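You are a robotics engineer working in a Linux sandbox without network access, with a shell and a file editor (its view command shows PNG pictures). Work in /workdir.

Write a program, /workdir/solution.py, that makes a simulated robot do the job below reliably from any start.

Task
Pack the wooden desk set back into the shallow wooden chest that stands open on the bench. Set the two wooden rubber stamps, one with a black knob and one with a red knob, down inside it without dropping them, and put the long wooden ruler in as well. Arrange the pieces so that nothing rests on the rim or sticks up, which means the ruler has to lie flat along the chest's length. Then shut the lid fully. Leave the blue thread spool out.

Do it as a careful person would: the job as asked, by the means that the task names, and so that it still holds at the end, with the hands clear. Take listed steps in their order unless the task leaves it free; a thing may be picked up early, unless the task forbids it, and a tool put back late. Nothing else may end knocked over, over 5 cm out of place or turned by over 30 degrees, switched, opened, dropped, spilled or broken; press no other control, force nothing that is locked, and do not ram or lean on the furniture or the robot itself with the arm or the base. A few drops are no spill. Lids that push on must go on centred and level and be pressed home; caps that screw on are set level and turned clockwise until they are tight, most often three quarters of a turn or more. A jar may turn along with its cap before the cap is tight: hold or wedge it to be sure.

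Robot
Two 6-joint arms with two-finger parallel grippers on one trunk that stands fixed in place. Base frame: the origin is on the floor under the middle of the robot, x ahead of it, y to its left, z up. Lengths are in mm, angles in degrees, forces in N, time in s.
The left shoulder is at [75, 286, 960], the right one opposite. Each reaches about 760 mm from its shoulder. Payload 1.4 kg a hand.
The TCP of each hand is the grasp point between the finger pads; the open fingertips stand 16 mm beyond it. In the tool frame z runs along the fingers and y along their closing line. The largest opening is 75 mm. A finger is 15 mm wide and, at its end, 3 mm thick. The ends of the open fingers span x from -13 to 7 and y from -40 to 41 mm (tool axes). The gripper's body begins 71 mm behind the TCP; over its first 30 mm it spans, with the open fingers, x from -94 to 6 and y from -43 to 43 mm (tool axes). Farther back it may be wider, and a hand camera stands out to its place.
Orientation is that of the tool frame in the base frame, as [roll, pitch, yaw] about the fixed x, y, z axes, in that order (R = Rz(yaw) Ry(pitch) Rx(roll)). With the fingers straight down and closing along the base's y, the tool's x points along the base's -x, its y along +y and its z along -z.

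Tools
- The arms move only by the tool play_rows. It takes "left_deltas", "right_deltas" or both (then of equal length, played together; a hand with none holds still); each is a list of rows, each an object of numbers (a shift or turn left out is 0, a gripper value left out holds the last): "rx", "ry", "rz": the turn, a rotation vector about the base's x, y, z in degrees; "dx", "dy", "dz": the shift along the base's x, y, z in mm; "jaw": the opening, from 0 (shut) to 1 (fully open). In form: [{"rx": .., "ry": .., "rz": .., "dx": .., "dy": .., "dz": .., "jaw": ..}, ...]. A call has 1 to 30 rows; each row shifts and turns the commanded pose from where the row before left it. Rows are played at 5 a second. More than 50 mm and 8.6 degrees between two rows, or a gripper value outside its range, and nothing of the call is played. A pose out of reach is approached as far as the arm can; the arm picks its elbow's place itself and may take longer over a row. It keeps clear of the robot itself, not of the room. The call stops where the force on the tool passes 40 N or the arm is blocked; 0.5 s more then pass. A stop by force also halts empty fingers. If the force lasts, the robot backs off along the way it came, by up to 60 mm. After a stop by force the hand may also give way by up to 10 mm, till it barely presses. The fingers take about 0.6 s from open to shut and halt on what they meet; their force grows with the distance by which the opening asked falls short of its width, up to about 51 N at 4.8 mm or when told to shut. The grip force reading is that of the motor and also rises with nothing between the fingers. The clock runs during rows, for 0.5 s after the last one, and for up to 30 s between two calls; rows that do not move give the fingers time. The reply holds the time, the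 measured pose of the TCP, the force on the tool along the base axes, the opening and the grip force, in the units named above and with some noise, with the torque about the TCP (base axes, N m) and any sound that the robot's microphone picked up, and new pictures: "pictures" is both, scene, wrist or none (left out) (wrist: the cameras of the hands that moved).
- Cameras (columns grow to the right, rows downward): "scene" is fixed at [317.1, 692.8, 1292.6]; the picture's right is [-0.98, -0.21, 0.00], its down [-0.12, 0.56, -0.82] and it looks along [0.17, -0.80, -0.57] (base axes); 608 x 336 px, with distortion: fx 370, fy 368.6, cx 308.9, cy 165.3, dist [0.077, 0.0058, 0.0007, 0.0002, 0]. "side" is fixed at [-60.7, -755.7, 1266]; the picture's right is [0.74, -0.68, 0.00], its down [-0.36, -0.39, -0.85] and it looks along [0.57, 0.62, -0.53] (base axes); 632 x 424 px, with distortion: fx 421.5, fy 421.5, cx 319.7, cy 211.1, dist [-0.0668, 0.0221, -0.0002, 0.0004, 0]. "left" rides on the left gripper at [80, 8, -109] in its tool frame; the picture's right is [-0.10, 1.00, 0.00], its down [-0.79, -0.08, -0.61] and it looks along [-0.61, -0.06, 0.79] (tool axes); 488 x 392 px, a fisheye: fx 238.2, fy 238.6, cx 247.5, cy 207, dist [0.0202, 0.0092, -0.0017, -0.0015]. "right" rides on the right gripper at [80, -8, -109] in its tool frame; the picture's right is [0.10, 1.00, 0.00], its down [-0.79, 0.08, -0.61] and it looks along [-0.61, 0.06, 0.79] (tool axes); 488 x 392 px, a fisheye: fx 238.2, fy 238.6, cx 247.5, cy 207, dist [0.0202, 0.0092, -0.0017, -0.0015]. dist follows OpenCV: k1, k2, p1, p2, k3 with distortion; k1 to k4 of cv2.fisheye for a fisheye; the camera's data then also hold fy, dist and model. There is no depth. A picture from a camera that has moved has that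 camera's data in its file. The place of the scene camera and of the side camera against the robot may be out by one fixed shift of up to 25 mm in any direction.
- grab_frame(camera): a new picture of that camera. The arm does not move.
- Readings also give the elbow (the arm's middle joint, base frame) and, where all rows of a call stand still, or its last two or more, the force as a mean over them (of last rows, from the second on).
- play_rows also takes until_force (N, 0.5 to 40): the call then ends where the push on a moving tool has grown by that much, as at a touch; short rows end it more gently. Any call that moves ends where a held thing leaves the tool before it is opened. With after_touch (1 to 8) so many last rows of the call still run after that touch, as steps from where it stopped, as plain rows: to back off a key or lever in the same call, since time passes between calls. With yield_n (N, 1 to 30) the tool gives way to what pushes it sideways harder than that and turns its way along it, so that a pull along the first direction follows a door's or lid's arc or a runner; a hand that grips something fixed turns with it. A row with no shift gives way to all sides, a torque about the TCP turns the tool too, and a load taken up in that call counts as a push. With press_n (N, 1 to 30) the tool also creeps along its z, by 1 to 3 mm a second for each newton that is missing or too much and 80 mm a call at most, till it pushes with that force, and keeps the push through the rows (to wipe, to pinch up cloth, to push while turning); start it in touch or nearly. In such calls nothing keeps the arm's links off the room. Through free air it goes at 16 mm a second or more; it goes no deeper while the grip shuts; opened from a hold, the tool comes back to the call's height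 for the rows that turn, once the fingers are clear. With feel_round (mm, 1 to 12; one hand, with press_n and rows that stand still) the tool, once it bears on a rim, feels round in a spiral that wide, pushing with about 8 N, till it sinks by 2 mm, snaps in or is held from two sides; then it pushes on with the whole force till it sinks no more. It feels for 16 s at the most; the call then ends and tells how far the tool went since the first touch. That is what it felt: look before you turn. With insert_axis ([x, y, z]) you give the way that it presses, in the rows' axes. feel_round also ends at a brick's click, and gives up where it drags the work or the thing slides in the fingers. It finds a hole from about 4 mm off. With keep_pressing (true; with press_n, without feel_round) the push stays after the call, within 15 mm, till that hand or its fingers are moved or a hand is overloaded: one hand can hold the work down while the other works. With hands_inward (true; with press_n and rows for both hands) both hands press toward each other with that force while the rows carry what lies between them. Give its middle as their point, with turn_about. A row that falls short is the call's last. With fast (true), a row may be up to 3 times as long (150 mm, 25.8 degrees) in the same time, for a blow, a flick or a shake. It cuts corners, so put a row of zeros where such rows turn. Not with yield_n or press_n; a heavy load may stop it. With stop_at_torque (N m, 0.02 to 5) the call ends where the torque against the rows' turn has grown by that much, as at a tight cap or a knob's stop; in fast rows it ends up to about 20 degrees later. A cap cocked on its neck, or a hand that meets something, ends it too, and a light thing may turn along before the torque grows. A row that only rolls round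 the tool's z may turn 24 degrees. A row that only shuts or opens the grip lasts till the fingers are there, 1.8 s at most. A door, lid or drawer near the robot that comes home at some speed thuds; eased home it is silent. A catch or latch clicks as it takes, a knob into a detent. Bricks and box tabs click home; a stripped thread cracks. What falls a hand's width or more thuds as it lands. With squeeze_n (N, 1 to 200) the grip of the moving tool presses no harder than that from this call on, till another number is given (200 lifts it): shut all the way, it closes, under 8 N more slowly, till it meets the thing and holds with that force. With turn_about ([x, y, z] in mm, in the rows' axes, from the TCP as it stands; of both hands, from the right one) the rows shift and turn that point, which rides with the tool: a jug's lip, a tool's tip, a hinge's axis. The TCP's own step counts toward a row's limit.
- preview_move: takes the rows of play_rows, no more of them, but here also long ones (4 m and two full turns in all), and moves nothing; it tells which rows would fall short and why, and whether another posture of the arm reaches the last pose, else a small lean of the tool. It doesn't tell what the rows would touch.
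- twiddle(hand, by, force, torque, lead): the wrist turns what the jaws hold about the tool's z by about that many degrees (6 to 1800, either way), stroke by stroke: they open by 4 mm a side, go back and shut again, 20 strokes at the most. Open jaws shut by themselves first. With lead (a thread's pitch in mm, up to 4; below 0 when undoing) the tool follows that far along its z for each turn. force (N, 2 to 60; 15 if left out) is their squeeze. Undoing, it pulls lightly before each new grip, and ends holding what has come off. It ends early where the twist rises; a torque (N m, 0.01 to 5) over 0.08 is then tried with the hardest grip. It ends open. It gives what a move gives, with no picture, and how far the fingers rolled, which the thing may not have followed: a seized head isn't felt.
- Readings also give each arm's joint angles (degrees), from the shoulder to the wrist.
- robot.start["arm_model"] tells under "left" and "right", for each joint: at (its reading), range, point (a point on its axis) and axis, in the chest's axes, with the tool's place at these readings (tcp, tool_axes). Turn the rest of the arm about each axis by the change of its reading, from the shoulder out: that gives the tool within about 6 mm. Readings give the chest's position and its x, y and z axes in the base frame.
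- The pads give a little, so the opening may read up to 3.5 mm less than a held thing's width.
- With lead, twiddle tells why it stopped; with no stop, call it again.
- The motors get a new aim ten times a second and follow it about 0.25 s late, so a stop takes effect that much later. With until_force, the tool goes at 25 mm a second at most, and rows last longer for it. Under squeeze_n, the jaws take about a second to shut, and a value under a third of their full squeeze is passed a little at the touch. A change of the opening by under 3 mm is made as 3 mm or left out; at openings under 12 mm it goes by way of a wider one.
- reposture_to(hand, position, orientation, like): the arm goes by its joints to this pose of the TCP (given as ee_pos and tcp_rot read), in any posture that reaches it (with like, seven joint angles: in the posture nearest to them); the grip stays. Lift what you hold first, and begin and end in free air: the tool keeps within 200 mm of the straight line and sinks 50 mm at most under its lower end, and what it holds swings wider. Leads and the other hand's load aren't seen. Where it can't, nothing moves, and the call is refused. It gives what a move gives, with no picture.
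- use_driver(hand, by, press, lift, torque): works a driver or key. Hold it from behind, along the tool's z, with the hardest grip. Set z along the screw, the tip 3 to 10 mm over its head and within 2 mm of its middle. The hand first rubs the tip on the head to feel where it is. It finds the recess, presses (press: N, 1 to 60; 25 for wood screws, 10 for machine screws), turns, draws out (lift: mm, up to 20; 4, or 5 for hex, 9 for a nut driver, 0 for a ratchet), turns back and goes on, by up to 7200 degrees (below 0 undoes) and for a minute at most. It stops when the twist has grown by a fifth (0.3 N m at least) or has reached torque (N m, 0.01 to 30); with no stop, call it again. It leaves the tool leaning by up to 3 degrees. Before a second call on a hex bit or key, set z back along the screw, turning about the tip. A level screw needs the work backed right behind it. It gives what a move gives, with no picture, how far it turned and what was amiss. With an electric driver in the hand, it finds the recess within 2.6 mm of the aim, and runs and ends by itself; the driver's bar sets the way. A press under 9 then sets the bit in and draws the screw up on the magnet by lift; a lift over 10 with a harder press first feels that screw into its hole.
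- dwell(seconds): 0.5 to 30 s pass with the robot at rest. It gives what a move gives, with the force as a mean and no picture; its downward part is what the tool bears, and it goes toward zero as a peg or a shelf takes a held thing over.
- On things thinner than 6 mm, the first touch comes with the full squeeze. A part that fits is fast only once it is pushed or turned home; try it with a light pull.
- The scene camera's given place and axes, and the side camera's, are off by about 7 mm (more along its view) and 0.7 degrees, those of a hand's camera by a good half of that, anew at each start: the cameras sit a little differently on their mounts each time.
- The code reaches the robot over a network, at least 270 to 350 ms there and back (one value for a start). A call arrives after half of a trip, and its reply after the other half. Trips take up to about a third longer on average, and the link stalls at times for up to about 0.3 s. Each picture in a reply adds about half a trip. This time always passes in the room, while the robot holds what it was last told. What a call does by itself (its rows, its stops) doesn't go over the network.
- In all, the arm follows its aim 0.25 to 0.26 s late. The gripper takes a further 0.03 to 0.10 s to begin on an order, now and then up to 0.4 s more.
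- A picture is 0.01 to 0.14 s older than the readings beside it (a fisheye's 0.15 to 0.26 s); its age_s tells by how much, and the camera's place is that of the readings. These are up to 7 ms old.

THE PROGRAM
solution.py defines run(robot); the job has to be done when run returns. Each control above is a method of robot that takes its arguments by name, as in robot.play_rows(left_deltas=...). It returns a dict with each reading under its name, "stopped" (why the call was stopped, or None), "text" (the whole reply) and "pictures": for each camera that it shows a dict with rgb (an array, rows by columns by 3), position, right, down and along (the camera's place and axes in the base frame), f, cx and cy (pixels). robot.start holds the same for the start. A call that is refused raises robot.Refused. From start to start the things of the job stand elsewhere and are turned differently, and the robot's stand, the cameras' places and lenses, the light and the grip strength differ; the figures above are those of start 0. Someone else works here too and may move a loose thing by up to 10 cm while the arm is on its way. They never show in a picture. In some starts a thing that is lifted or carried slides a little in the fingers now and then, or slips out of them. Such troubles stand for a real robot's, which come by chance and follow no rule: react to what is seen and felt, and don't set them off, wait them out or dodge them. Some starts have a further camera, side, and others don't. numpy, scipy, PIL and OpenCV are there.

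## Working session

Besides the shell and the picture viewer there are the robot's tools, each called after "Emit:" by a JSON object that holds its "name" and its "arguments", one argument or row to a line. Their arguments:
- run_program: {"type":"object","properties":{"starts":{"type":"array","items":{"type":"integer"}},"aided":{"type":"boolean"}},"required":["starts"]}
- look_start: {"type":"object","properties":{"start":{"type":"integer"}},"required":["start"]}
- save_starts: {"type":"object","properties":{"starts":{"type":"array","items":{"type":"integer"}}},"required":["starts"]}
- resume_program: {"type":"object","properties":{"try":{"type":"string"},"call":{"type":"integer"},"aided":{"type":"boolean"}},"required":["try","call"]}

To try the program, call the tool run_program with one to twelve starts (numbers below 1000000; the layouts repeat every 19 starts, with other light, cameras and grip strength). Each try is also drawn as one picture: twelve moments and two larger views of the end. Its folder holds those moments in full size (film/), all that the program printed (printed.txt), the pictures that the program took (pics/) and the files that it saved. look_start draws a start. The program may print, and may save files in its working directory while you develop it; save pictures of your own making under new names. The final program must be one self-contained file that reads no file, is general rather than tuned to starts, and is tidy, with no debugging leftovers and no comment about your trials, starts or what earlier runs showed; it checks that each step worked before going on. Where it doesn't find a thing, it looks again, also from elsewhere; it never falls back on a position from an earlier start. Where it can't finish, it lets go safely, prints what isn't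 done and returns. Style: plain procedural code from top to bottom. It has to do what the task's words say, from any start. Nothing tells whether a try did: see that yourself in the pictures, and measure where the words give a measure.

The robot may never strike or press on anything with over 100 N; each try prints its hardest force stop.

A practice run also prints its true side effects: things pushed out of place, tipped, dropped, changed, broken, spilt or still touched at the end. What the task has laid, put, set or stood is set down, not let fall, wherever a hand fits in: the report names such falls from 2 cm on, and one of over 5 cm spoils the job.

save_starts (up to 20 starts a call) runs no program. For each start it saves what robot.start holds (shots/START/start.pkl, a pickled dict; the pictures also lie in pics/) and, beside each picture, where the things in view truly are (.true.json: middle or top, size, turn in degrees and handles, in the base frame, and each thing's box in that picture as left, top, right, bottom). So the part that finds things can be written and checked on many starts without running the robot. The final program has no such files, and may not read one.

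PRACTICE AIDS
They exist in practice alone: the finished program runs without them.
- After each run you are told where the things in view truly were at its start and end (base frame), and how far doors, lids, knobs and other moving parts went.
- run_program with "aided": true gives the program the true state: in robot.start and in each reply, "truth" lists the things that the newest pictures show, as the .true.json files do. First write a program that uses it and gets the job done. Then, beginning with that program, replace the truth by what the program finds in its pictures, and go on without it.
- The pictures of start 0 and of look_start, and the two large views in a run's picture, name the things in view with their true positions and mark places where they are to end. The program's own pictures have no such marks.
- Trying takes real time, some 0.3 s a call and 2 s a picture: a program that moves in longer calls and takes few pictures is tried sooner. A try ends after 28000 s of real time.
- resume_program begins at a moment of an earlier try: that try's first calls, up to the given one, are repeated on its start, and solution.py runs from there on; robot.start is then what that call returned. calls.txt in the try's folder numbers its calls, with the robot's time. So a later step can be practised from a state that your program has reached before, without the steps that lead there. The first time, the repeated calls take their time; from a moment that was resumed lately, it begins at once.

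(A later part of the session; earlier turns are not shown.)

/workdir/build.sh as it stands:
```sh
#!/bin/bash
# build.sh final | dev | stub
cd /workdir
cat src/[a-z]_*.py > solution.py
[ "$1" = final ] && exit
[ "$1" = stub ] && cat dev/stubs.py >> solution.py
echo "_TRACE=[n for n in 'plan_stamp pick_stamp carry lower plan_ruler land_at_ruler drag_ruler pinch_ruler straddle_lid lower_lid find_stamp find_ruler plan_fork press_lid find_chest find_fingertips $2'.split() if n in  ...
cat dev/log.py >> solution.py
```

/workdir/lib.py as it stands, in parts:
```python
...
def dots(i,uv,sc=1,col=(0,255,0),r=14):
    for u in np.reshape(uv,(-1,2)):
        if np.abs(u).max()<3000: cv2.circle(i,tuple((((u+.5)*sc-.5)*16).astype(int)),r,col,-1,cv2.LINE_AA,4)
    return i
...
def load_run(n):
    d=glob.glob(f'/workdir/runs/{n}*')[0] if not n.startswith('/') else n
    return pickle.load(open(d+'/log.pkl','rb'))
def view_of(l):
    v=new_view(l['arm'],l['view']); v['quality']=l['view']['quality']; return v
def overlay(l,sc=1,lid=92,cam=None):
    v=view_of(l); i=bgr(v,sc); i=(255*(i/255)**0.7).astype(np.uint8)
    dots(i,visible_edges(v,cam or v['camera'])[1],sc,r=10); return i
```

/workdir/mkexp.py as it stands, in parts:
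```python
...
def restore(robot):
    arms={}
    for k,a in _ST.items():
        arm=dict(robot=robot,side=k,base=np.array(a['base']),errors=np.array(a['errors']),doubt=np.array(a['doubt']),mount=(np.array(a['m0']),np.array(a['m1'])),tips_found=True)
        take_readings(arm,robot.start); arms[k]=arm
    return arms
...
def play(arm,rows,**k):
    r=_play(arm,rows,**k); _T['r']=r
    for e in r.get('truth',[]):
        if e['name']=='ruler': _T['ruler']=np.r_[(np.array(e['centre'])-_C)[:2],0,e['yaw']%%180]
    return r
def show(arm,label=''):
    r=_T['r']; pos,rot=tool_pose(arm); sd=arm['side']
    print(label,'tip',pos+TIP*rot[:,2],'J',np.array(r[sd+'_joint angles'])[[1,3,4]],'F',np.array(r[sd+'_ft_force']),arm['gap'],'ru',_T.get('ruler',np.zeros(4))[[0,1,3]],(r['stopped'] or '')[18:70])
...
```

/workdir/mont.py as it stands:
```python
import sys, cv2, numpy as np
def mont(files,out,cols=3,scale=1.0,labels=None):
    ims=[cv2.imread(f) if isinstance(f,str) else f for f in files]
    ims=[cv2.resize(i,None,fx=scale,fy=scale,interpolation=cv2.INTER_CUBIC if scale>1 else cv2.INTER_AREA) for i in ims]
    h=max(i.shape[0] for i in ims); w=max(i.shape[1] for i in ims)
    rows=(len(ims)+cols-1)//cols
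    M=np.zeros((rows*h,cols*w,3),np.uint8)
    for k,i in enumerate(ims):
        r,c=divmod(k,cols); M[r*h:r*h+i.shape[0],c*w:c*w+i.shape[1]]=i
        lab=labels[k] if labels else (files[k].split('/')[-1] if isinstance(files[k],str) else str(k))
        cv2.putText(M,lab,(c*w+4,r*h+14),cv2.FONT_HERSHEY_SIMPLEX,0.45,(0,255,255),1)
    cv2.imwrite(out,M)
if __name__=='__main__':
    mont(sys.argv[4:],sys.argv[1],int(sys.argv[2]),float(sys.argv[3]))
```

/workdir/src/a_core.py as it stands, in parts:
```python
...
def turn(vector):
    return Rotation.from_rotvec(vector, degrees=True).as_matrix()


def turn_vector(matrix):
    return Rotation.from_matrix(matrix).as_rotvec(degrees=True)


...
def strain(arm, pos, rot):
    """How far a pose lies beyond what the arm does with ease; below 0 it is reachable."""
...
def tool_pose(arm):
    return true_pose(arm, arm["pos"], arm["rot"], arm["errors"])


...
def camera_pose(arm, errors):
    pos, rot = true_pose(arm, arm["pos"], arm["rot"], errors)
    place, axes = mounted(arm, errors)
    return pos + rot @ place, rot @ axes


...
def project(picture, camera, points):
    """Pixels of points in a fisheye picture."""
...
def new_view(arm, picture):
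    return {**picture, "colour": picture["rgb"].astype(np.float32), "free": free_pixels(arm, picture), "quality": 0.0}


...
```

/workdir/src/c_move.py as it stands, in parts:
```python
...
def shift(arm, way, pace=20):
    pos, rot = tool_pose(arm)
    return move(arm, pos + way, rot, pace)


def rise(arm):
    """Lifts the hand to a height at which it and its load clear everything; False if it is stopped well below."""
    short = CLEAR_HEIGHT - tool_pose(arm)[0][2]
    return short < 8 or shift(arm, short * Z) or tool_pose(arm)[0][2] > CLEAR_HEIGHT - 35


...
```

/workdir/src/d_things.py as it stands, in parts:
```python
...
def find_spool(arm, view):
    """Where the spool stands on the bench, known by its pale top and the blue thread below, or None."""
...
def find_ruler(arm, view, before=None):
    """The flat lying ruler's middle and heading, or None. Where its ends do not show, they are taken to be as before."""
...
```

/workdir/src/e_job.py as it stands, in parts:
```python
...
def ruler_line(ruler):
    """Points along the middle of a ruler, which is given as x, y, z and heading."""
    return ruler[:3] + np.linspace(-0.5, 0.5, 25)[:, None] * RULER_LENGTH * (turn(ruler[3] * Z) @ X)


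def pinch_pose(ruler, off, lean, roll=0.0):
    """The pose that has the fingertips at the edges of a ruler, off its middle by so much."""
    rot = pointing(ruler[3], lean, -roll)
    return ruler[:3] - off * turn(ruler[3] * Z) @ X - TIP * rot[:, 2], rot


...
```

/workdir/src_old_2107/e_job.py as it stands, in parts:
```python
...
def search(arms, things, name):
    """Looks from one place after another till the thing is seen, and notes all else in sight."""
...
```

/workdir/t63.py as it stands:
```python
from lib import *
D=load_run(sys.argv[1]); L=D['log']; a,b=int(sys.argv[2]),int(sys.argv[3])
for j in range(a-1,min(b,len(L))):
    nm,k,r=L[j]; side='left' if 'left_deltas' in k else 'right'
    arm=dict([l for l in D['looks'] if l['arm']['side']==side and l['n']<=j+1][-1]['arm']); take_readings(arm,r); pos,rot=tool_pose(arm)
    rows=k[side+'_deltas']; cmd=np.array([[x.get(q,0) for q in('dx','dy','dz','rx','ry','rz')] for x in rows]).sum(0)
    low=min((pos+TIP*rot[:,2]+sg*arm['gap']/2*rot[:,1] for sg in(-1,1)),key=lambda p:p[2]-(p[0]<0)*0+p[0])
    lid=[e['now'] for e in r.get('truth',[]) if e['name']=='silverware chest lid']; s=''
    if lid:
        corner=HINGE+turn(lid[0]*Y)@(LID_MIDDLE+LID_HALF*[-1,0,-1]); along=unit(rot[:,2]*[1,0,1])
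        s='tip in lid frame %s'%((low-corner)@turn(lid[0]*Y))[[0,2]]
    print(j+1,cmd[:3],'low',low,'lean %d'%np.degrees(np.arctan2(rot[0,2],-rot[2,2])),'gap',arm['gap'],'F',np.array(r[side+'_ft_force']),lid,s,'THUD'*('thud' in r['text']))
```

```bash
cd /workdir && awk '/plan_ruler/{f=1} f' runs/026_start125/trace.txt | sed 's/bl(.*re([^)]*)//' | cut -c1-150 | grep -v 'find_' | head -120
```

```text
[98 215.6] plan_ruler right  0 -> ([ -35. -402.    0.   82.],(100,25),-24,30) at [-258.  -520.6  534.1] gap 56.2
[100 222.1]     go [-257.7  146.6  526.8] True calls 1 err [ 1.8 -2.9  5.4] [-0.4  0.3 -0.2]
[102 227.9]     go [  29. -430.  175.] True calls 1 err [-1.3 -2.5  6.6] [ 0.1 -0.2  0.2]
[103 230.3]     go [  29.  -430.    88.3] True calls 1 err [ 2.3 -0.1 -0.6] [-0.1 -0.4 -0.2]
[104 231.4]   look#22 right [  32.  -429.4   88.3] q 0.80 inn [0.6 0.7 0.6] gap 75.1  ru(0,-425,0 y-90 t0) lid 92.0
[105 235.2]     go [  28.  -429.9   30.2] True calls 1 err [1.2 0.2 0.8] [-0.1 -0.3 -0.2]
[105 235.2]     go [  28.  -429.9   30.2] True calls 0 err [1.2 0.2 0.8] [-0.1 -0.3 -0.2]
[107 239.2] land_at_ruler right   -> True at [  13.4 -431.    12.8] gap 75.1
[108 242.3] MOVED ruler [   0. -425.] [ -28. -414.] -94.0
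[109 245.1] drag_ruler right  [ -35. -402.    0.   82.] -> None at [  -5.1 -401.8   33.4] gap 75.1
[112 250.5]   look#23 right [  -0.5 -398.7  175.1] q 0.77 inn [0.6 0.5 0.1] gap 75.1  ru(-34,-412,0 y-96 t0) lid 92.0
[113 254.6]     go [ -60. -400.  210.] True calls 1 err [ 3.4  3.3 10.9] [ 0.4 -0.9 -0. ]
[113 254.6]     go [ -60. -400.  210.] True calls 0 err [ 3.4  3.3 10.9] [ 0.4 -0.9 -0. ]
[114 255.6]   look#24 right [ -56.2 -396.3  220.8] q 0.74 inn [ 0.4  0.4 -0.1] gap 75.1  ru(-34,-412,0 y-96 t0) lid 92.0
[114 255.6] plan_ruler right  1 -> ([ -35. -402.    0.   82.],(100,25),-24,30) at [ -56.2 -396.3  220.8] gap 75.1
[116 261.3]     go [ -31.2 -415.5  175. ] True calls 1 err [3.9 4.4 3.8] [ 0.4 -0.1  0.7]
[118 265.3]     go [ -31.2 -415.5   89.4] True calls 2 err [ 1.2 -0.1 -1.5] [ 0.1 -0.2 -0.1]
[119 266.3]   look#25 right [ -29.7 -415.2   87.9] q 0.75 inn [0.4 0.3 0. ] gap 75.1  ru(-34,-412,0 y-96 t0) lid 92.0
[120 269.9]     go [ -34.  -415.2   31.3] True calls 1 err [-0.9 -0.2  1.1] [-0.   0.3 -0.1]
[122 272.6]   look#26 right [ -33.2 -415.1   32.5] q 0.67 inn [1.7 0.3 0.1] gap 75.1  ru(-34,-412,0 y-96 t0) lid 92.0
[122 272.6]     go [ -35.  -415.1   31.3] True calls 0 err [1.9 0.1 1.2] [-0.   0.1 -0.2]
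[124 278.7] land_at_ruler right   -> True at [ -48.3 -418.7   18.2] gap 74.7
[126 283.7] drag_ruler right  [ -35. -402.    0.   82.] -> None at [ -30.4 -401.2   33.6] gap 75.1
[129 289.2]   look#27 right [ -23.8 -400.3  175.8] q 0.76 inn [0.2 0.1 0.1] gap 75.1  ru(-25,-402,0 y-98 t0) lid 92.0
[129 289.2] plan_ruler right  2 -> ([ -27.4 -408.1    0.    82.6],(100,25),-24,30) at [ -23.8 -400.3  175.8] gap 75.1
[131 296.9]     go [ -26.  -515.6  175. ] True calls 1 err [ 4.   3.4 10.1] [ 0.2 -0.   0. ]
[132 299.3]     go [ -26.  -515.6   86.4] True calls 1 err [-0.7  1.3  1.4] [ 0.1  0.3 -0. ]
[133 300.3]   look#28 right [ -26.7 -514.2   88. ] q 0.73 inn [-0.   0.1  0.2] gap 59.9  ru(-25,-402,0 y-98 t0) lid 92.0
[135 306.0] STOP in row 4 (right hand): the arm was blocked; the commanded pose is now the measured  ru(-25,-402,0 y-98 t0) lid 92.0
[136 307.6]     go [ -23.2 -517.    28.5] False calls 3 err [-13.9   1.3 -12. ] [0.4 1.8 0.1]
[138 310.4]   look#29 right [ -40.9 -515.3   14.4] q 0.00 inn [-3.7  0.4 -2. ] gap 59.9  ru(-25,-402,0 y-98 t0) lid 92.0
[138 310.4] land_at_ruler right   -> False at [ -40.9 -515.3   14.4] gap 59.9
[138 310.4] pinch_ruler right  (100,25) -> False at [ -40.9 -515.3   14.4] gap 59.9
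[140 316.9] STOP in row 12 (right hand): the arm was blocked; the commanded pose is now the measure  ru(-25,-402,0 y-98 t0) lid 92.0
[141 319.0] STOP in row 4 (right hand): the arm was blocked; the commanded pose is now the measured  ru(-25,-402,0 y-98 t0) lid 92.0
[144 324.3]   look#30 right [ -29.3 -516.3  190.9] q 0.80 inn [ 6.2 -0.6  2.8] gap 59.9  ru(-25,-402,0 y-98 t0) lid 92.0
[144 324.3] plan_ruler right  0 -> ([ -26.4 -409.3    0.    82.3],(100,25),-24,30) at [ -29.3 -516.3  190.9] gap 59.9
[146 329.3]     go [ -25.6 -516.7  175. ] True calls 1 err [ 4.  -0.2  5.7] [ 0.2 -0.7  0.3]
[147 331.8]     go [ -25.6 -516.7   86.4] True calls 1 err [-1.8 -0.5 -0.2] [ 0.1  0.6 -0.1]
[148 332.8]   look#31 right [ -27.3 -517.2   86.4] q 0.76 inn [0.1 0.  0.2] gap 59.9  ru(-25,-402,0 y-98 t0) lid 92.0
[151 339.9]     go [ -22.7 -517.1   28.5] False calls 3 err [-36.7   3.8 -26.7] [0.6 5.2 0.1]
[153 343.6]     go [ -22.7 -517.1   28.5] True calls 2 err [-1.2  0.1  2.7] [-0.1  0.1 -0. ]
[155 347.8] land_at_ruler right   -> True at [ -18.5 -517.7   25.7] gap 59.9
[158 354.4] pinch_ruler right  (100,25) -> False at [   3.8 -520.4   48. ] gap 0.0
[160 359.9] STOP in row 11 (right hand): the arm was blocked; the commanded pose is now the measure  ru(-29,-402,0 y-98 t0) lid 92.0
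[161 362.0] STOP in row 4 (right hand): the arm was blocked; the commanded pose is now the measured  ru(-29,-402,0 y-98 t0) lid 92.0
[164 367.4]   look#32 right [  -5.3 -519.7  201.3] q 0.80 inn [ 6.2 -0.8  3.1] gap 44.0  ru(-29,-402,0 y-98 t0) lid 92.0
[164 367.4] plan_ruler right  0 -> ([ -28.6 -407.9    0.    82. ],(100,25),-24,30) at [  -5.3 -519.7  201.3] gap 44.0
[166 372.8]     go [ -28.3 -515.2  175. ] True calls 1 err [ 6.7 -1.3  7.6] [-0.  -0.8 -0.2]
[167 375.2]     go [ -28.3 -515.2   86.4] True calls 1 err [-4.1  0.5 -2.8] [0.2 1.2 0.1]
[168 376.2]   look#33 right [ -32.2 -514.7   83.7] q 0.74 inn [0.3 0.  0.2] gap 59.9  ru(-29,-402,0 y-98 t0) lid 92.0
[171 383.0]     go [ -28.2 -515.3   28.4] True calls 3 err [ 1.4 -0.4  2. ] [-0.1 -0.1 -0.1]
[172 384.0]   look#34 right [ -26.7 -515.7   30.4] q 0.00 inn [0.1 0.  0.1] gap 59.9  ru(-29,-402,0 y-98 t0) lid 92.0
[172 384.0] land_at_ruler right   -> False at [ -26.7 -515.7   30.4] gap 59.9
[172 384.0] pinch_ruler right  (100,25) -> False at [ -26.7 -515.7   30.4] gap 59.9
[177 395.1]   look#35 right [ -32.2 -513.9  166.8] q 0.74 inn [ 5.7 -0.4  2.7] gap 59.9  ru(-29,-402,0 y-98 t0) lid 92.0
[177 395.1] plan_ruler right  0 -> ([ -29.5 -407.8    0.    82. ],(100,25),-24,30) at [ -32.2 -513.9  166.8] gap 59.9
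[179 399.9]     go [ -29.2 -515.1  175. ] True calls 0 err [-0.3  0.5  0.6] [-0.1  0.3 -0.1]
[181 403.9]     go [ -29.2 -515.1   86.4] True calls 2 err [ 4.7 -0.7  2.1] [-0.1 -0.8 -0.1]
[182 404.9]   look#36 right [ -24.9 -515.9   88.1] q 0.74 inn [-0.3 -0.1 -0.4] gap 59.9  ru(-29,-402,0 y-98 t0) lid 92.0
[188 417.2]     go [ -27.4 -515.4   28.4] True calls 6 err [-1.5  0.1 -2.1] [ 0. -0. -0.]
[189 418.2]   look#37 right [ -29.3 -515.2   26. ] q 0.00 inn [-0.4 -0.  -0.3] gap 59.9  ru(-29,-402,0 y-98 t0) lid 92.0
[189 418.2] land_at_ruler right   -> False at [ -29.3 -515.2   26. ] gap 59.9
[189 418.2] pinch_ruler right  (100,25) -> False at [ -29.3 -515.2   26. ] gap 59.9
[192 425.0]   look#38 right [ -34.4 -514.4  171.2] q 0.52 inn [ 0.8 -0.9  0. ] gap 59.9  ru(-29,-402,0 y-98 t0) lid 92.0
[192 425.0] plan_ruler right  0 -> None at [ -34.4 -514.4  171.2] gap 59.9
[194 432.8]     go [ -60. -400.  210.] True calls 2 err [ 2.2 -1.3  1.4] [-0.4 -0.4 -0.5]
[194 432.8]     go [ -60. -400.  210.] True calls 0 err [ 2.2 -1.3  1.4] [-0.4 -0.4 -0.5]
[195 433.8]   look#39 right [ -57.7 -401.1  211.4] q 0.75 inn [ 0.2  0.2 -0. ] gap 59.9  ru(-29,-402,0 y-98 t0) lid 92.0
[195 433.8] plan_ruler right  0 -> ([ -45. -402.    0.   82.],(100,25),-24,30) at [ -57.7 -401.1  211.4] gap 59.9
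[197 439.8]     go [   4.2 -403.3  175. ] True calls 1 err [2.3 1.6 0.5] [ 0.3 -0.   0.4]
[198 442.2]     go [   4.2 -403.3   89. ] True calls 1 err [-4.5 -0.3 -2.3] [0.  0.8 0. ]
[199 443.2]   look#40 right [  -0.2 -403.5   86.8] q 0.70 inn [0.1 0.1 0.1] gap 75.1  ru(-29,-402,0 y-98 t0) lid 92.0
[200 446.8]     go [   2.4 -403.1   30.9] True calls 1 err [ 1.2 -0.5  1. ] [-0.  -0.2 -0.4]
[201 447.9]   look#41 right [   3.9 -403.5   32.2] q 0.59 inn [0.2 0.1 0.2] gap 75.1  ru(-29,-402,0 y-98 t0) lid 92.0
[203 452.8]     go [   1.  -402.9   30.9] True calls 2 err [-1.   0.1 -2.1] [-0.  -0.  -0.1]
[205 456.8] land_at_ruler right   -> True at [ -13.4 -405.8   15. ] gap 75.1
[207 461.8] drag_ruler right  [ -45. -402.    0.   82.] -> None at [ -17.9 -400.4   33.2] gap 75.1
[210 467.2]   look#42 right [ -12.3 -398.3  176.3] q 0.76 inn [ 0.2 -0.1  0. ] gap 75.1  ru(-42,-400,0 y-99 t0) lid 92.0
[210 467.2] plan_ruler right  1 -> ([ -26.2 -404.7    0.    81.7],(100,25),-24,30) at [ -12.3 -398.3  176.3] gap 75.1
[212 474.8]     go [ -26.6 -511.8  175. ] True calls 1 err [7.4 2.  8.9] [ 0.4 -0.3 -0.3]
[213 477.2]     go [ -26.6 -511.8   86.4] True calls 1 err [-2.9  0.7  2.3] [0.4 0.7 0.1]
[214 478.2]   look#43 right [ -28.7 -511.    88.3] q 0.74 inn [ 0.9  0.1 -0.4] gap 59.9  ru(-42,-400,0 y-99 t0) lid 92.0
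[216 483.7]     go [ -41.2 -515.    28.1] True calls 2 err [ 1.8 -0.3 -1.6] [-0.3 -0.6 -0.1]
[217 484.7]   look#44 right [ -39.9 -515.1   26.1] q 0.00 inn [-0.5  0.2 -0.4] gap 59.9  ru(-42,-400,0 y-99 t0) lid 92.0
[217 484.7]     go [ -39.2 -515.3   28.2] True calls 0 err [-0.6  0.2 -2.1] [-0.2 -0.5 -0.7]
[219 489.9] land_at_ruler right   -> True at [ -57.  -513.8   13. ] gap 59.9
[222 495.3] pinch_ruler right  (100,25) -> True at [ -51.5 -515.3   16.8] gap 32.9
[226 505.9]     go [ -31.3 -137.   175. ] True calls 1 err [ 2.4 -4.9  9.3] [-0.3 -0.6  0.1]
[227 507.7]     go [ -31.3 -137.   147.6] True calls 1 err [ 0.9  0.1 -0.1] [-0.4  0.3 -0.2]
[228 508.7]   look#45 right [ -29.5 -137.1  147.3] q 0.61 inn [ 0.9 -0.2 -0.2] gap 32.9  ru(-19,-31,117 y-91 t30) lid 92.0
[229 512.0]     go [ -31.3 -137.    97.6] True calls 1 err [-1.4 -1.  -1.4] [-0.3  0.4 -0.3]
[231 516.0]     go [ -31.3 -162.    51.6] True calls 2 err [ 0.9 -0.3 -0.2] [ 0.2 -0.1  0. ]
[232 518.2] lower right [ -31.3 -162.    37.6] R -> None at [ -27.5 -160.1   37.7] gap 32.9
[232 518.2] carry right [ -31.3 -162.    37.6] R ((0,25,110),(0,25,60),(0,0,14)) -> True at [ -27.5 -160.1   37.7] gap 32.9
[236 525.4]   look#46 right [ -37.6 -171.5  161.1] q 0.71 inn [4.6 3.2 3.7] gap 44.0  ru(-26,-61,12 y-90 t0) lid 92.0
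[238 531.5]     go [ -67.5 -160.7  210. ] True calls 1 err [-5.   1.8 -1.7] [-0.3  0.1  0.5]
[238 531.5]     go [ -67.5 -160.7  210. ] True calls 0 err [-5.   1.8 -1.7] [-0.3  0.1  0.5]
[239 532.5]   look#47 right [ -73.  -159.   208.3] q 0.67 inn [-0.5 -0.2  0.1] gap 44.0  ru(-26,-61,12 y-90 t0) lid 92.0
[240 538.4]     go [-256.7 -524.3  526.7] True calls 1 err [3.8 2.2 2.3] [ 0.1  0.1 -0.5]
[241 542.4]     go [ 12.  60. 210.] True calls 1 err [3.4 3.  8.2] [-0.1 -1.1  0.2]
[241 542.4]     go [ 12.  60. 210.] True calls 0 err [3.4 3.  8.2] [-0.1 -1.1  0.2]
[242 543.4]   look#48 left [ 15.1  63.4 218.5] q 0.77 inn [-0.3  0.4  0.2] gap 55.9  ru(-26,-61,12 y-90 t0) lid 92.0
[242 543.4] plan_fork  -> (left,R,70.0) 
[244 549.7]     go [ 89.6  67.2 403. ] True calls 1 err [ -3.2   0.6 -13.9] [0.7 0.8 1. ]
[245 551.3]     go [ 89.6  67.2 403. ] True calls 1 err [ 0.6 -1.7  1.9] [ 0.1 -0.4 -0.6]
[246 552.3]   look#49 left [ 89.1  66.1 403.8] q 0.71 inn [-1.1  0.6 -1.1] gap 74.7  ru(-26,-61,12 y-90 t0) lid 92.0
[247 554.5]     go [139.6  67.2 403. ] True calls 1 err [-0.2 -0.5 12.7] [-0.4 -1.3 -0.1]
[248 556.2]     go [139.6  67.2 403. ] True calls 1 err [ 1.6  1.3 -1.2] [-0.1  0.3  0. ]
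[249 557.2]   look#50 left [140.5  68.6 401.9] q 0.75 inn [-0.8  0.1  0.1] gap 74.7  ru(-26,-61,12 y-90 t0) lid 92.0
[251 561.2]     go [149.6  67.2 370. ] True calls 2 err [ 2.1 -0.8  1. ] [-0.3 -0.5  0.1]
[253 565.0]     go [149.6  67.2 333. ] True calls 2 err [-0.1  0.4 -1.6] [ 0.  -0.2 -0. ]
[253 565.0] straddle_lid left R 70.0 -> True at [149.5  67.6 331.4] gap 74.7
[289 626.8] lower_lid left R 70.0 -> None at [-128.3   72.5  178.6] gap 62.5
[290 630.8]     go [-96.7  70.8 184.4] True calls 1 err [1.7 1.3 0.4] [ 0.6  0.5 -0.2]
[290 630.8]     go [-96.7  70.8 184.4] True calls 0 err [1.7 1.3 0.4] [ 0.6  0.5 -0.2]
[293 640.2] press_lid left 70.0 -> 2.1 at [-95.4  69.4 172.4] gap 19.6
[294 643.4]     go [-261.3  147.5  523.5] True calls 1 err [ 2.2 -1.8  1.3] [-0.5  0.5 -0.1]
[294 643.4] END  ru(-26,-61,12 y-90 t0) lid -0.0
```

```bash
cd /workdir && python3 t63.py 026_start129 124 142; python3 t63.py 026_start148 121 136;  python3 t63.py 026_start139 150 162; grep -h plan_fork runs/026*/trace.txt
```

```text
124 [0 0 0] low [-103.6  190.3  162.8] lean 36 gap 57.0 F [-0.4  0.6  1.7] [19.2] tip in lid frame [ 20.8 -10.3] 
125 [0 0 0] low [-106.7  190.1  159.6] lean 36 gap 66.4 F [-0.6 -0.4  0. ] [18.1] tip in lid frame [18.7 -9.5] 
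126 [ -5.9  -0.1 -27.8] low [-114.3  190.6  131.9] lean 36 gap 66.4 F [-0.7  2.   1.8] [12.1] tip in lid frame [ 17.6 -11.7] 
127 [0 0 0] low [-114.3  190.5  131.9] lean 36 gap 66.4 F [-1.   1.6  0.7] [12.1] tip in lid frame [ 17.6 -11.7] 
128 [0 0 0] low [-116.2  190.9  130.6] lean 36 gap 70.5 F [-1.5  0.1 -1.6] [11.5] tip in lid frame [ 15.9 -10.6] 
129 [ -5.7  -0.7 -22.3] low [-121.3  190.6  108.3] lean 37 gap 70.5 F [-0.1  1.9 -0.7] [6.5] tip in lid frame [ 13.5 -11. ] 
130 [0 0 0] low [-121.4  190.8  108.3] lean 37 gap 70.5 F [-0.9  0.4  1.2] [6.5] tip in lid frame [ 13.4 -11. ] 
131 [0 0 0] low [-123.1  190.9  107.1] lean 37 gap 73.7 F [-1.4  0.5  0. ] [5.8] tip in lid frame [11.7 -9.2] 
132 [ -3.   -0.9 -15. ] low [-125.3  193.2   97.8] lean 38 gap 73.7 F [-2.1 -0.4  4.4] [-0.0] tip in lid frame [10.   7.9] THUD
133 [0 0 0] low [-125.2  193.2   97.8] lean 38 gap 73.7 F [-0.7 -0.7  4.3] [-0.0] tip in lid frame [10.1  7.9] 
134 [-2.7 -2.  -6.9] low [-125.5  192.3   92.7] lean 38 gap 73.7 F [-2.3  0.6  3.5] [-0.0] tip in lid frame [9.8 2.8] 
135 [-40.2  -0.1  -8.7] low [-149.8  178.3   83. ] lean 39 gap 73.7 F [1.3 0.7 0.8] [-0.0] tip in lid frame [-14.5  -6.9] 
136 [-1.1 -0.  -0.2] low [-149.8  178.3   83. ] lean 39 gap 73.7 F [1.8 0.4 0.6] [-0.0] tip in lid frame [-14.5  -6.9] 
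137 [10.8 15.  66.9] low [-156.8  199.7  162.5] lean 12 gap 73.7 F [-1.3 -0.5 -4.2] [-0.0] tip in lid frame [-21.5  72.6] 
138 [27.2 -2.1 -0.3] low [-96.4 153.9 168. ] lean 4 gap 73.7 F [ 2.6 -0.7 -4.7] [-0.0] tip in lid frame [38.9 78.1] 
139 [0 0 0] low [-93.2 179.6 168.1] lean 4 gap 21.6 F [ 2.2  0.5 -2.6] [-0.0] tip in lid frame [42.1 78.2] 
140 [  1.3  -0.2 -80.5] low [-86.8 178.4 103.6] lean 5 gap 21.6 F [-2.4  0.3 13.8] [-0.0] tip in lid frame [48.5 13.7] 
141 [ 0.3 -0.  70.1] low [-88.7 179.7 157.7] lean 5 gap 21.6 F [ 2.3 -1.  -2.6] [-0.0] tip in lid frame [46.6 67.8] 
142 [-55.1  52.8 344.2] low [-144.7  257.8  502.3] lean 1 gap 21.6 F [-1.  -1.2 -2.4] [-0.0] tip in lid frame [ -9.4 412.4] 
121 [ -7.5   0.1 -28.4] low [-110.2  150.2  133.8] lean 44 gap 55.9 F [-1.   1.5  1.2] [13.3] tip in lid frame [ 21.4 -14.1] 
122 [0 0 0] low [-110.2  150.3  133.7] lean 44 gap 55.9 F [0.  1.7 0.7] [13.3] tip in lid frame [ 21.4 -14.2] 
123 [0 0 0] low [-111.5  150.5  132.6] lean 44 gap 60.1 F [-0.6 -0.9  0.5] [12.9] tip in lid frame [ 20.4 -13.9] 
124 [ -7.2  -0.5 -22.8] low [-117.3  149.9  108.7] lean 45 gap 60.1 F [-0.9  1.8 -0.1] [7.5] tip in lid frame [ 17.6 -14.6] 
125 [0 0 0] low [-117.3  149.9  108.7] lean 45 gap 60.1 F [-1.   1.3 -0.4] [7.5] tip in lid frame [ 17.6 -14.6] 
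126 [0 0 0] low [-117.3  149.9  108.7] lean 45 gap 60.1 F [-0.6  0.8  0. ] [7.5] tip in lid frame [ 17.6 -14.6] 
127 [ -5.2   0.2 -14.7] low [-122.6  150.6   94.9] lean 45 gap 60.1 F [ 0.6 -0.4  2.4] [4.2] tip in lid frame [ 13. -14.] 
128 [0 0 0] low [-122.5  150.4   94.8] lean 45 gap 60.1 F [-0.4  0.6  0.4] [4.2] tip in lid frame [ 13.1 -14.1] 
129 [-5.7 -0.2 -3.8] low [-125.1  149.5   92.9] lean 45 gap 60.0 F [-0.4  2.8 -0.1] [3.4] tip in lid frame [ 10.5 -12.6] 
130 [-40.1   0.2  -8.8] low [-158.9  144.3   87.1] lean 47 gap 59.8 F [ 1.7 -0.4 -2. ] [-0.0] tip in lid frame [-23.6  -2.8] THUD
131 [-1.1  0.  -0.2] low [-160.   144.2   86.7] lean 47 gap 59.8 F [ 0.8 -0.3  1.5] [-0.0] tip in lid frame [-24.7  -3.2] 
132 [29.7 11.3 66. ] low [-160.   144.2   86.7] lean 47 gap 59.8 F [ 1.4 -0.1  1.7] [-0.0] tip in lid frame [-24.7  -3.2] 
133 [-0.   0.  56.2] low [-160.   144.2   86.7] lean 47 gap 59.8 F [0.9 0.4 1.6] [-0.0] tip in lid frame [-24.7  -3.2] 
134 [54.3 10.9 65.6] low [-105.9  126.2  165.8] lean 3 gap 59.8 F [-0.9  0.1 -3.1] [-0.0] tip in lid frame [29.4 75.9] 
135 [ 8.1 -4.8  3.4] low [-97.7 121.5 169.7] lean 4 gap 59.8 F [-1.1 -0.3 -0.3] [-0.0] tip in lid frame [37.6 79.8] 
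136 [0 0 0] low [-92.6 140.5 170. ] lean 4 gap 19.9 F [ 0.9 -0.6 -2.8] [-0.0] tip in lid frame [42.7 80.1] 
150 [0 0 0] low [-114.2 -191.2  131.4] lean 36 gap 66.5 F [-1.2 -1.6  1. ] [12.5] tip in lid frame [ 17.8 -13.9] 
151 [0 0 0] low [-115.7 -191.1  130.4] lean 36 gap 70.7 F [-1.1 -2.   0.8] [12.0] tip in lid frame [ 16.6 -13. ] 
152 [ -6.4   1.1 -22.4] low [-120.9 -190.2  109.6] lean 36 gap 70.7 F [-1.8 -1.4  0.6] [7.3] tip in lid frame [ 13.9 -13.2] 
153 [0 0 0] low [-120.9 -190.2  109.6] lean 36 gap 70.7 F [-0.7 -0.8 -0.1] [7.3] tip in lid frame [ 13.9 -13.2] 
154 [0 0 0] low [-121.8 -190.3  107.7] lean 36 gap 74.0 F [-1.3 -0.7  1. ] [6.8] tip in lid frame [ 13.1 -12.9] 
155 [ -4.7   0.2 -15.7] low [-125.8 -189.4   94. ] lean 37 gap 74.0 F [-1.  -0.2  1.3] [3.3] tip in lid frame [  9.7 -11. ] 
156 [0 0 0] low [-125.8 -189.4   94. ] lean 37 gap 74.0 F [-0.5 -0.4  1.6] [3.2] tip in lid frame [  9.7 -10.6] 
157 [-2.4 -0.6 -3.1] low [-125.6 -189.9   93.9] lean 37 gap 73.8 F [-1.4 -0.6  3.8] [3.2] tip in lid frame [  9.8 -10.7] 
158 [-41.4   0.   -9.9] low [-159.1 -184.2   86.1] lean 39 gap 73.8 F [1.3 0.4 1.8] [-0.0] tip in lid frame [-23.8  -3.8] THUD
159 [-2.2  0.  -0.5] low [-160.4 -183.8   86. ] lean 39 gap 73.8 F [-0.1  1.4  1.6] [-0.0] tip in lid frame [-25.1  -3.9] 
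160 [ 22.4 -11.   67.6] low [-159.  -204.5  160.1] lean 11 gap 73.8 F [-1.  -0.6 -2.1] [-0.0] tip in lid frame [-23.7  70.2] 
161 [38.2  8.2  9.3] low [-100.7 -153.6  168.4] lean 5 gap 73.8 F [ 2.8  1.4 -5. ] [-0.0] tip in lid frame [34.6 78.5] 
162 [0 0 0] low [ -92.3 -178.8  168.5] lean 5 gap 19.7 F [ 0.5  0.3 -2.8] [-0.0] tip in lid frame [43.  78.6] 
[242 543.4] plan_fork  -> (left,R,70.0) 
[91 204.6] plan_fork  -> (left,R,190.0) 
[164 382.1] plan_fork  -> (left,R,70.0) 
[114 264.7] plan_fork  -> (right,R,-190.0) 
[148 348.8] plan_fork  -> (left,R,70.0) 
[87 202.2] plan_fork  -> (left,R,150.0) 
[168 395.9] plan_fork  -> (left,R,70.0) 
[158 364.8] plan_fork  -> (left,R,70.0) 
```

```bash
cd /workdir && cat > t70.py <<'E'
from lib import *
import re,os
for pre in sys.argv[1:]:
  for d in sorted(glob.glob(f'/workdir/runs/{pre}*')):
    if not os.path.exists(d+'/log.pkl'): continue
    D=load_run(d); T=open(d+'/trace.txt').read().split('\n'); out=[]; n0=0
    for l in T:
        m=re.match(r'\[(\d+) [\d.]+\] (plan_ruler|pinch_ruler|drag_ruler) (.*)',l)
        if not m: continue
        n=int(m[1])
        if m[2]=='plan_ruler':
            g=re.search(r'\(\[(.*?)\],\((\d+),(\d+)\)',m[3]); n0=n
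            if not g: out.append('noplan'); continue
            place=np.array(g[1].split(),float); hold=(int(g[2]),int(g[3]))
            lk=[x for x in D['looks'] if x['arm']['side']=='right' and x['n']<=n][-1]
            st=strain(lk['arm'],*pinch_pose(place,*hold))
        else:
            tr=[x for x in D['looks'] if x['n']>=n][0]['truth']['ruler']
            out.append(('P s%.0f n%d %s'%(st,n-n0,'ok' if 'True' in m[3] else 'FAIL')) if m[2]=='pinch_ruler' else 'D(%d,%d s%.0f)>(%d,%d,%d)'%(place[0],place[3],st,*tr['p'][:2],tr['yaw']%180))
    print(os.path.basename(d),int(d.split('start')[-1])%19,' | '.join(out))
E
python3 t70.py 019 022 023 026
```

```text
019_start117 3 D(-50,90 s-10)>(86,-452,86) | D(-50,90 s-10)>(93,-452,88) | D(-50,90 s-10)>(99,-453,88) | D(-50,90 s-10)>(86,-453,84) | D(-50,90 s-10)>(90,-453,85) | D(-40,90 s-2)>(105,-454,85) | D(-40,90 s-1)>(106,-454,86) | D(-40,90 s-1)>(106,-454,86) | D(-40,90 s-1)>(106,-454,86) | D(-40,90 s-1)>(106,-454,86)
019_start118 4 P s-21 n10 ok
019_start119 5 P s-17 n10 ok
019_start121 7 P s-16 n10 ok
019_start122 8 D(-40,90 s-18)>(-41,-398,91) | P s-16 n10 ok
019_start124 10 D(-40,90 s-16)>(-38,-406,94) | P s-4 n14 FAIL | D(-20,82 s-16)>(-28,-404,94) | D(-40,90 s-16)>(-35,-404,92) | P s-6 n9 ok
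019_start125 11 D(-60,90 s1)>(-44,-400,90) | D(-60,90 s-0)>(-51,-402,92) | D(-40,82 s-5)>(-43,-401,88) | D(-40,82 s-5)>(-38,-404,87) | D(-40,82 s-5)>(-38,-404,87) | D(-40,82 s-5)>(-38,-403,87) | D(-40,82 s-5)>(-37,-405,86) | D(-40,82 s-6)>(-34,-406,86) | D(-40,82 s-6)>(-42,-407,86) | D(-40,82 s-6)>(-39,-407,87)
019_start126 12 P s-22 n10 ok
019_start127 13 D(-50,90 s-13)>(-46,-405,88) | P s-12 n17 FAIL | D(-50,90 s-13)>(-48,-400,89) | P s-13 n14 FAIL | P s-4 n10 ok
019_start128 14 D(-30,90 s-23)>(-31,-402,91) | P s-18 n10 ok
019_start129 15 P s-33 n15 ok | P s-14 n12 ok
019_start130 16 P s-35 n11 ok
022_start117 3 D(-50,90 s-10)>(-62,-409,90) | P s-10 n10 ok
022_start120 6 D(20,82 s-30)>(68,-461,90) | D(35,82 s-22)>(68,-461,90) | D(35,82 s-23)>(68,-461,90) | D(35,82 s-23)>(23,-394,85) | P s-24 n10 ok
022_start124 10 D(-40,90 s-15)>(-48,-415,89) | P s-19 n10 ok
022_start125 11 D(-35,82 s3)>(-39,-409,84) | D(-35,82 s1)>(-43,-408,83) | P s-2 n17 ok
022_start127 13 D(-50,90 s-13)>(-64,-408,89) | P s-17 n14 ok
022_start129 15 P s-33 n11 ok
023_start125 11 D(-40,82 s-3)>(-40,-409,86) | D(-40,82 s-5)>(-34,-401,84) | P s5 n14 FAIL | D(-45,82 s-9)>(-44,-401,82) | D(-45,82 s-9)>(-48,-401,82) | P s-10 n18 ok
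023_start129 15 P s-32 n7 FAIL | P s-18 n14 ok
023_start131 17 D(-35,90 s-17)>(-33,-415,89) | P s-12 n11 ok
023_start132 18 D(-40,90 s-22)>(-39,-416,89) | P s-17 n15 ok
023_start133 0 D(-40,90 s-18)>(-43,-416,89) | P s-7 n11 ok
023_start134 1 
023_start135 2 D(-45,90 s-15)>(-44,-408,90) | P s-13 n11 ok
023_start136 3 D(-50,90 s-11)>(-50,-410,90) | P s-10 n11 ok
023_start144 11 D(-40,82 s-4)>(-36,-410,84) | D(-40,82 s-5)>(-38,-398,83) | P s0 n9 FAIL | P s-1 n12 FAIL | P s-0 n9 FAIL | P s0 n9 FAIL | P s1 n11 FAIL | P s3 n9 FAIL | P s3 n10 FAIL | noplan
023_start146 13 D(-50,90 s-15)>(-53,-412,90) | P s-15 n13 ok
026_start125 11 D(-35,82 s2)>(-34,-412,84) | D(-35,82 s1)>(-25,-402,82) | P s9 n9 FAIL | P s10 n14 FAIL | P s7 n8 FAIL | P s6 n12 FAIL | noplan | D(-45,82 s-8)>(-42,-400,81) | P s7 n12 ok
026_start129 15 P s-33 n12 ok
026_start134 1 D(-20,90 s-16)>(26,-471,90) | D(-20,90 s-16)>(-13,-402,89) | P s-9 n14 ok
026_start139 6 D(20,82 s-31)>(76,-481,91) | D(35,82 s-23)>(45,-400,84) | P s-12 n12 ok
026_start144 11 D(-70,90 s-8)>(-63,-399,90) | P s-3 n18 ok
026_start148 15 P s-31 n12 ok
026_start153 1 D(-25,90 s-20)>(-23,-418,88) | P s-20 n12 ok
026_start163 11 D(-45,82 s-6)>(-42,-412,84) | D(-45,82 s-7)>(-38,-403,82) | P s-2 n18 ok
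```

```bash
cd /workdir && grep -E 'find_ruler' runs/026_start125/trace.txt | cut -c1-150; cat > t71.py <<'E'
from lib import *
D=load_run(sys.argv[1]); ims=[]
for i in map(int,sys.argv[2:]):
    l=D['looks'][i]; v=view_of(l); tr=l['truth']['ruler']; true=np.r_[tr['p'][:2],0,tr['yaw']%180]
    r=find_ruler(l['arm'],v,true); im=overlay(l,1); print(i,true,r,v.get('dbg'))
    for ru,col in((true,(0,0,255)),(r,(255,0,0))):
        if ru is None: continue
        for s in(-17,17): dots(im,project(v,v['camera'],ruler_line(ru)+s*turn(ru[3]*Z)@Y+3*Z),1,col,12)
    ims.append(im)
cv2.imwrite('v/a.png',cv2.resize(np.hstack(ims),None,fx=1.3,fy=1.3,interpolation=cv2.INTER_CUBIC))
E
python3 t71.py 026_start125 34 37 42
```

```text
[16 39.4] find_ruler right 1.31/0.60 None -> [  -3.  -431.9    0.    90. ] 
[104 231.4] find_ruler right 1.35/0.00 [  -3.  -431.9    0.    90. ] -> [  -4.  -431.9    0.    90.3] 
[112 250.5] find_ruler right 0.01/0.00 [ -35. -402.    0.   82.] -> None 
[114 255.6] find_ruler right 1.46/0.00 None -> [ -35.2 -419.3    0.    84.6] 
[119 266.3] find_ruler right 1.45/0.00 [ -35.2 -419.3    0.    84.6] -> [ -38.  -419.     0.    84.6] 
[122 272.6] find_ruler right 1.22/0.00 [ -38.  -419.     0.    84.6] -> [ -39.1 -418.9    0.    84.6] 
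[129 289.2] find_ruler right 1.62/0.00 [ -35. -402.    0.   82.] -> [ -27.4 -408.1    0.    82.6] 
[133 300.3] find_ruler right 1.25/0.00 [ -27.4 -408.1    0.    82.6] -> [ -24.  -409.6    0.    82.3] 
[138 310.4] find_ruler right 0.22/0.00 [ -24.  -409.6    0.    82.3] -> None 
[144 324.3] find_ruler right 1.40/0.00 [ -24.  -409.6    0.    82.3] -> [ -26.4 -409.3    0.    82.3] 
[148 332.8] find_ruler right 1.22/0.00 [ -26.4 -409.3    0.    82.3] -> [ -23.4 -409.7    0.    82.3] 
[164 367.4] find_ruler right 1.32/0.00 [ -23.4 -409.7    0.    82.3] -> [ -28.6 -407.9    0.    82. ] 
[168 376.2] find_ruler right 1.22/0.00 [ -28.6 -407.9    0.    82. ] -> [ -28.4 -408.     0.    82. ] 
[172 384.0] find_ruler right 0.23/0.00 [ -28.4 -408.     0.    82. ] -> None 
[177 395.1] find_ruler right 1.35/0.00 [ -28.4 -408.     0.    82. ] -> [ -29.5 -407.8    0.    82. ] 
[182 404.9] find_ruler right 1.29/0.00 [ -29.5 -407.8    0.    82. ] -> [ -27.6 -408.1    0.    82. ] 
[189 418.2] find_ruler right 0.64/0.00 [ -27.6 -408.1    0.    82. ] -> [ -14.6 -409.9    0.    82. ] 
[192 425.0] find_ruler right 1.43/0.00 [ -14.6 -409.9    0.    82. ] -> [   0.6 -407.     0.    82. ] 
[195 433.8] find_ruler right 1.59/0.00 None -> [ -29.2 -403.8    0.    82.3] 
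[199 443.2] find_ruler right 1.45/0.00 [ -29.2 -403.8    0.    82.3] -> [ -31.  -403.5    0.    82.3] 
[201 447.9] find_ruler right 1.08/0.00 [ -31.  -403.5    0.    82.3] -> [ -32.5 -403.3    0.    82.3] 
[210 467.2] find_ruler right 0.53/0.00 [ -45. -402.    0.   82.] -> [ -26.2 -404.7    0.    81.7] 
[214 478.2] find_ruler right 1.32/0.00 [ -26.2 -404.7    0.    81.7] -> [ -40.4 -407.8    0.    81.3] 
[217 484.7] find_ruler right 0.59/0.00 [ -40.4 -407.8    0.    81.3] -> [ -39.6 -407.9    0.    82. ] 
[236 525.4] find_ruler right 0.73/0.00 [-24.  -55.2  25.   90. ] -> [-26.  -55.2  13.5  90. ] 
[239 532.5] find_ruler right 1.19/0.49 [-26.  -55.2  13.5  90. ] -> [-21.  -62.2  13.5  90. ] 
34 [ -29. -402.    0.   82.] None 0.23014061
37 [ -29. -402.    0.   82.] [ -13.8 -404.1    0.    82. ] 0.63639694
42 [ -42. -400.    0.   81.] [ -26.3 -405.3    0.    81.7] 0.52742153
```

View /workdir/v/a.png

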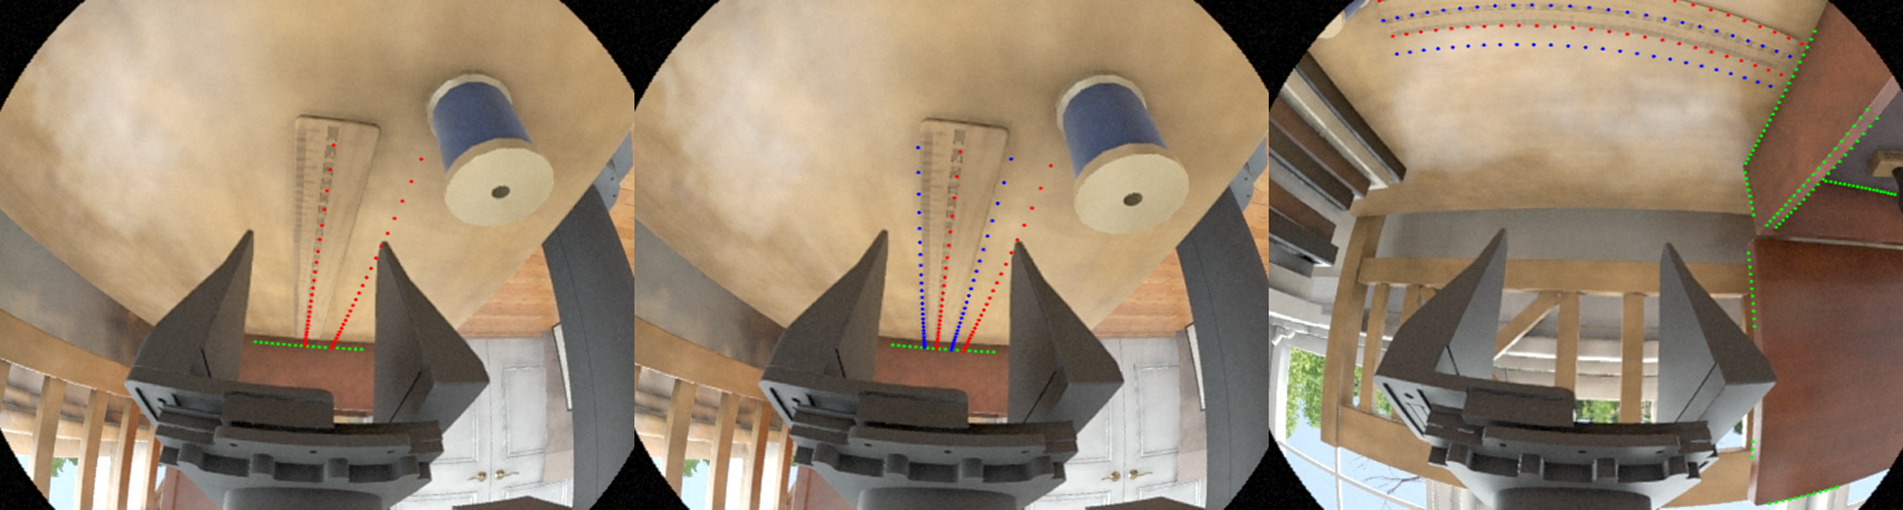

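```bash
cd /workdir && cat > x3.py <<'E'
def poll(arm,n):
    for i in range(n):
        r=arm['robot'].grab_frame(camera='right'); p=r['pictures']['right']
        rot=np.array([p['right'],p['down'],p['along']]).T@arm['mount'][1].T
        arm['rot']=turn(turn_vector(rot)); arm['pos']=np.array(p['position'])-rot@arm['mount'][0]
        v=new_view(arm,p); v['camera']=camera_pose(arm,arm['errors'])
        print('    ',p.get('age_s'),tool_pose(arm)[0],find_ruler(arm,v,_T['ruler']),find_spool(arm,v))
def run(robot):
    arm=restore(robot)['right']; play(arm,[{"dx":0.}],pictures='wrist'); show(arm,'start'); poll(arm,4)
    for i in range(3):
        shift(arm,20*Z); show(arm,'up'); poll(arm,2)
    rise(arm); show(arm,'rise'); poll(arm,4)
E
python3 mkexp.py 026_start125 189 x3.py; python3 - <<'E'
from lib import *
D=load_run('026_start125')
for i in range(180,194):
    n,k,r=D['log'][i-1]; rows=k.get('right_deltas') or []
    s=np.sum([[x.get(c,0) for c in('dx','dy','dz','rx','ry','rz')] for x in rows],0) if rows else 0
    print(i,r['t'],len(rows),s,np.array(r['right_ee_pos']),np.array(r['right_joint angles']),np.array(r['right_ft_force']),(r['stopped'] or '')[:50])
E
```

```text
180 402.3 8 [  0.6  -0.5 -89.5   0.1  -0.3   0.1] [ 517.8 -321.3  547.8] [ -5.9  90.5   0.   54.6  38.4  66.3 -88.5] [-8.5  0.3  7. ] 
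181 403.9 4 [ -5.3   0.3 -12.7   0.1   0.3  -0.1] [ 517.2 -321.7  536.9] [ -6.1  92.3   0.   53.5  37.3  66.2 -88.5] [0.5 0.1 1. ] 
182 404.9 1 [0. 0. 0. 0. 0. 0.] [ 516.9 -321.8  536.5] [ -6.1  92.4   0.   53.4  37.4  66.2 -88.5] [-1.6  0.5  2.6] 
183 408.4 7 [ -2.7   0.6 -59.1   0.1   0.7   0. ] [ 504.4 -319.5  469.1] [ -6.  112.    0.   28.1  45.3  66.2 -88.4] [ 5.7 -1.1 -3.4] 
184 410.0 4 [ 9.8 -1.7  8.3 -0.2 -1.5 -0. ] [ 541.8 -324.5  493.7] [ -6.1 108.2   0.   29.3  42.   66.2 -88.5] [ 3.5 -0.6  0.7] 
185 412.0 6 [-27.6   3.3 -16.3   0.4   4.3   0. ] [ 493.7 -318.3  462.5] [ -6.  111.7   0.   30.8  44.1  66.2 -88.5] [ 4.3  0.  -4.8] 
186 413.8 5 [20.5 -2.9 14.9 -0.4 -2.7 -0.2] [ 500.2 -320.3  468.6] [ -6.1 112.7   0.   26.7  47.   66.2 -88.6] [ 6.8 -0.9 -5.6] 
187 415.6 5 [14.  -0.9  8.8 -0.3 -2.6 -0. ] [ 522.3 -322.1  483.7] [ -6.  108.2   0.   32.1  42.1  66.3 -88.7] [-4.2  1.5  2.2] 
188 417.2 4 [-8.1  0.9 -6.3  0.2  1.5 -0.2] [ 512.8 -321.1  475.2] [ -6.  109.7   0.   31.3  42.7  66.2 -88.4] [ 5.4 -0.2 -5.2] 
189 418.2 1 [0. 0. 0. 0. 0. 0.] [ 512.4 -321.1  474.9] [ -6.  109.8   0.   31.3  42.8  66.2 -88.4] [ 0.   0.4 -1.6] 
190 421.0 3 [0 0 0 0 0 0] [ 512.6 -321.1  475. ] [ -6.  109.7   0.   31.3  42.8  66.2 -88.4] [ 0.6 -0.1 -1.3] 
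191 424.0 11 [ -0.2   0.  148.8   0.   -0.    0. ] [ 506.3 -319.4  620.4] [ -5.9  75.4   0.   68.7  40.7  66.2 -88.4] [-5.7  0.8  1.1] 
192 425.0 1 [0. 0. 0. 0. 0. 0.] [ 506.9 -320.3  620.5] [ -6.   75.3   0.   68.8  40.5  66.2 -88.4] [-2.2  0.9 -1.5] 
193 431.2 14 [-24.5 106.1  43.2 -24.3  13.  -67.5] [ 496.4 -216.1  676. ] [11.7 72.7  0.  60.3 47.9 91.9 -1.6] [-4.3 -0.7  1.6] 
```

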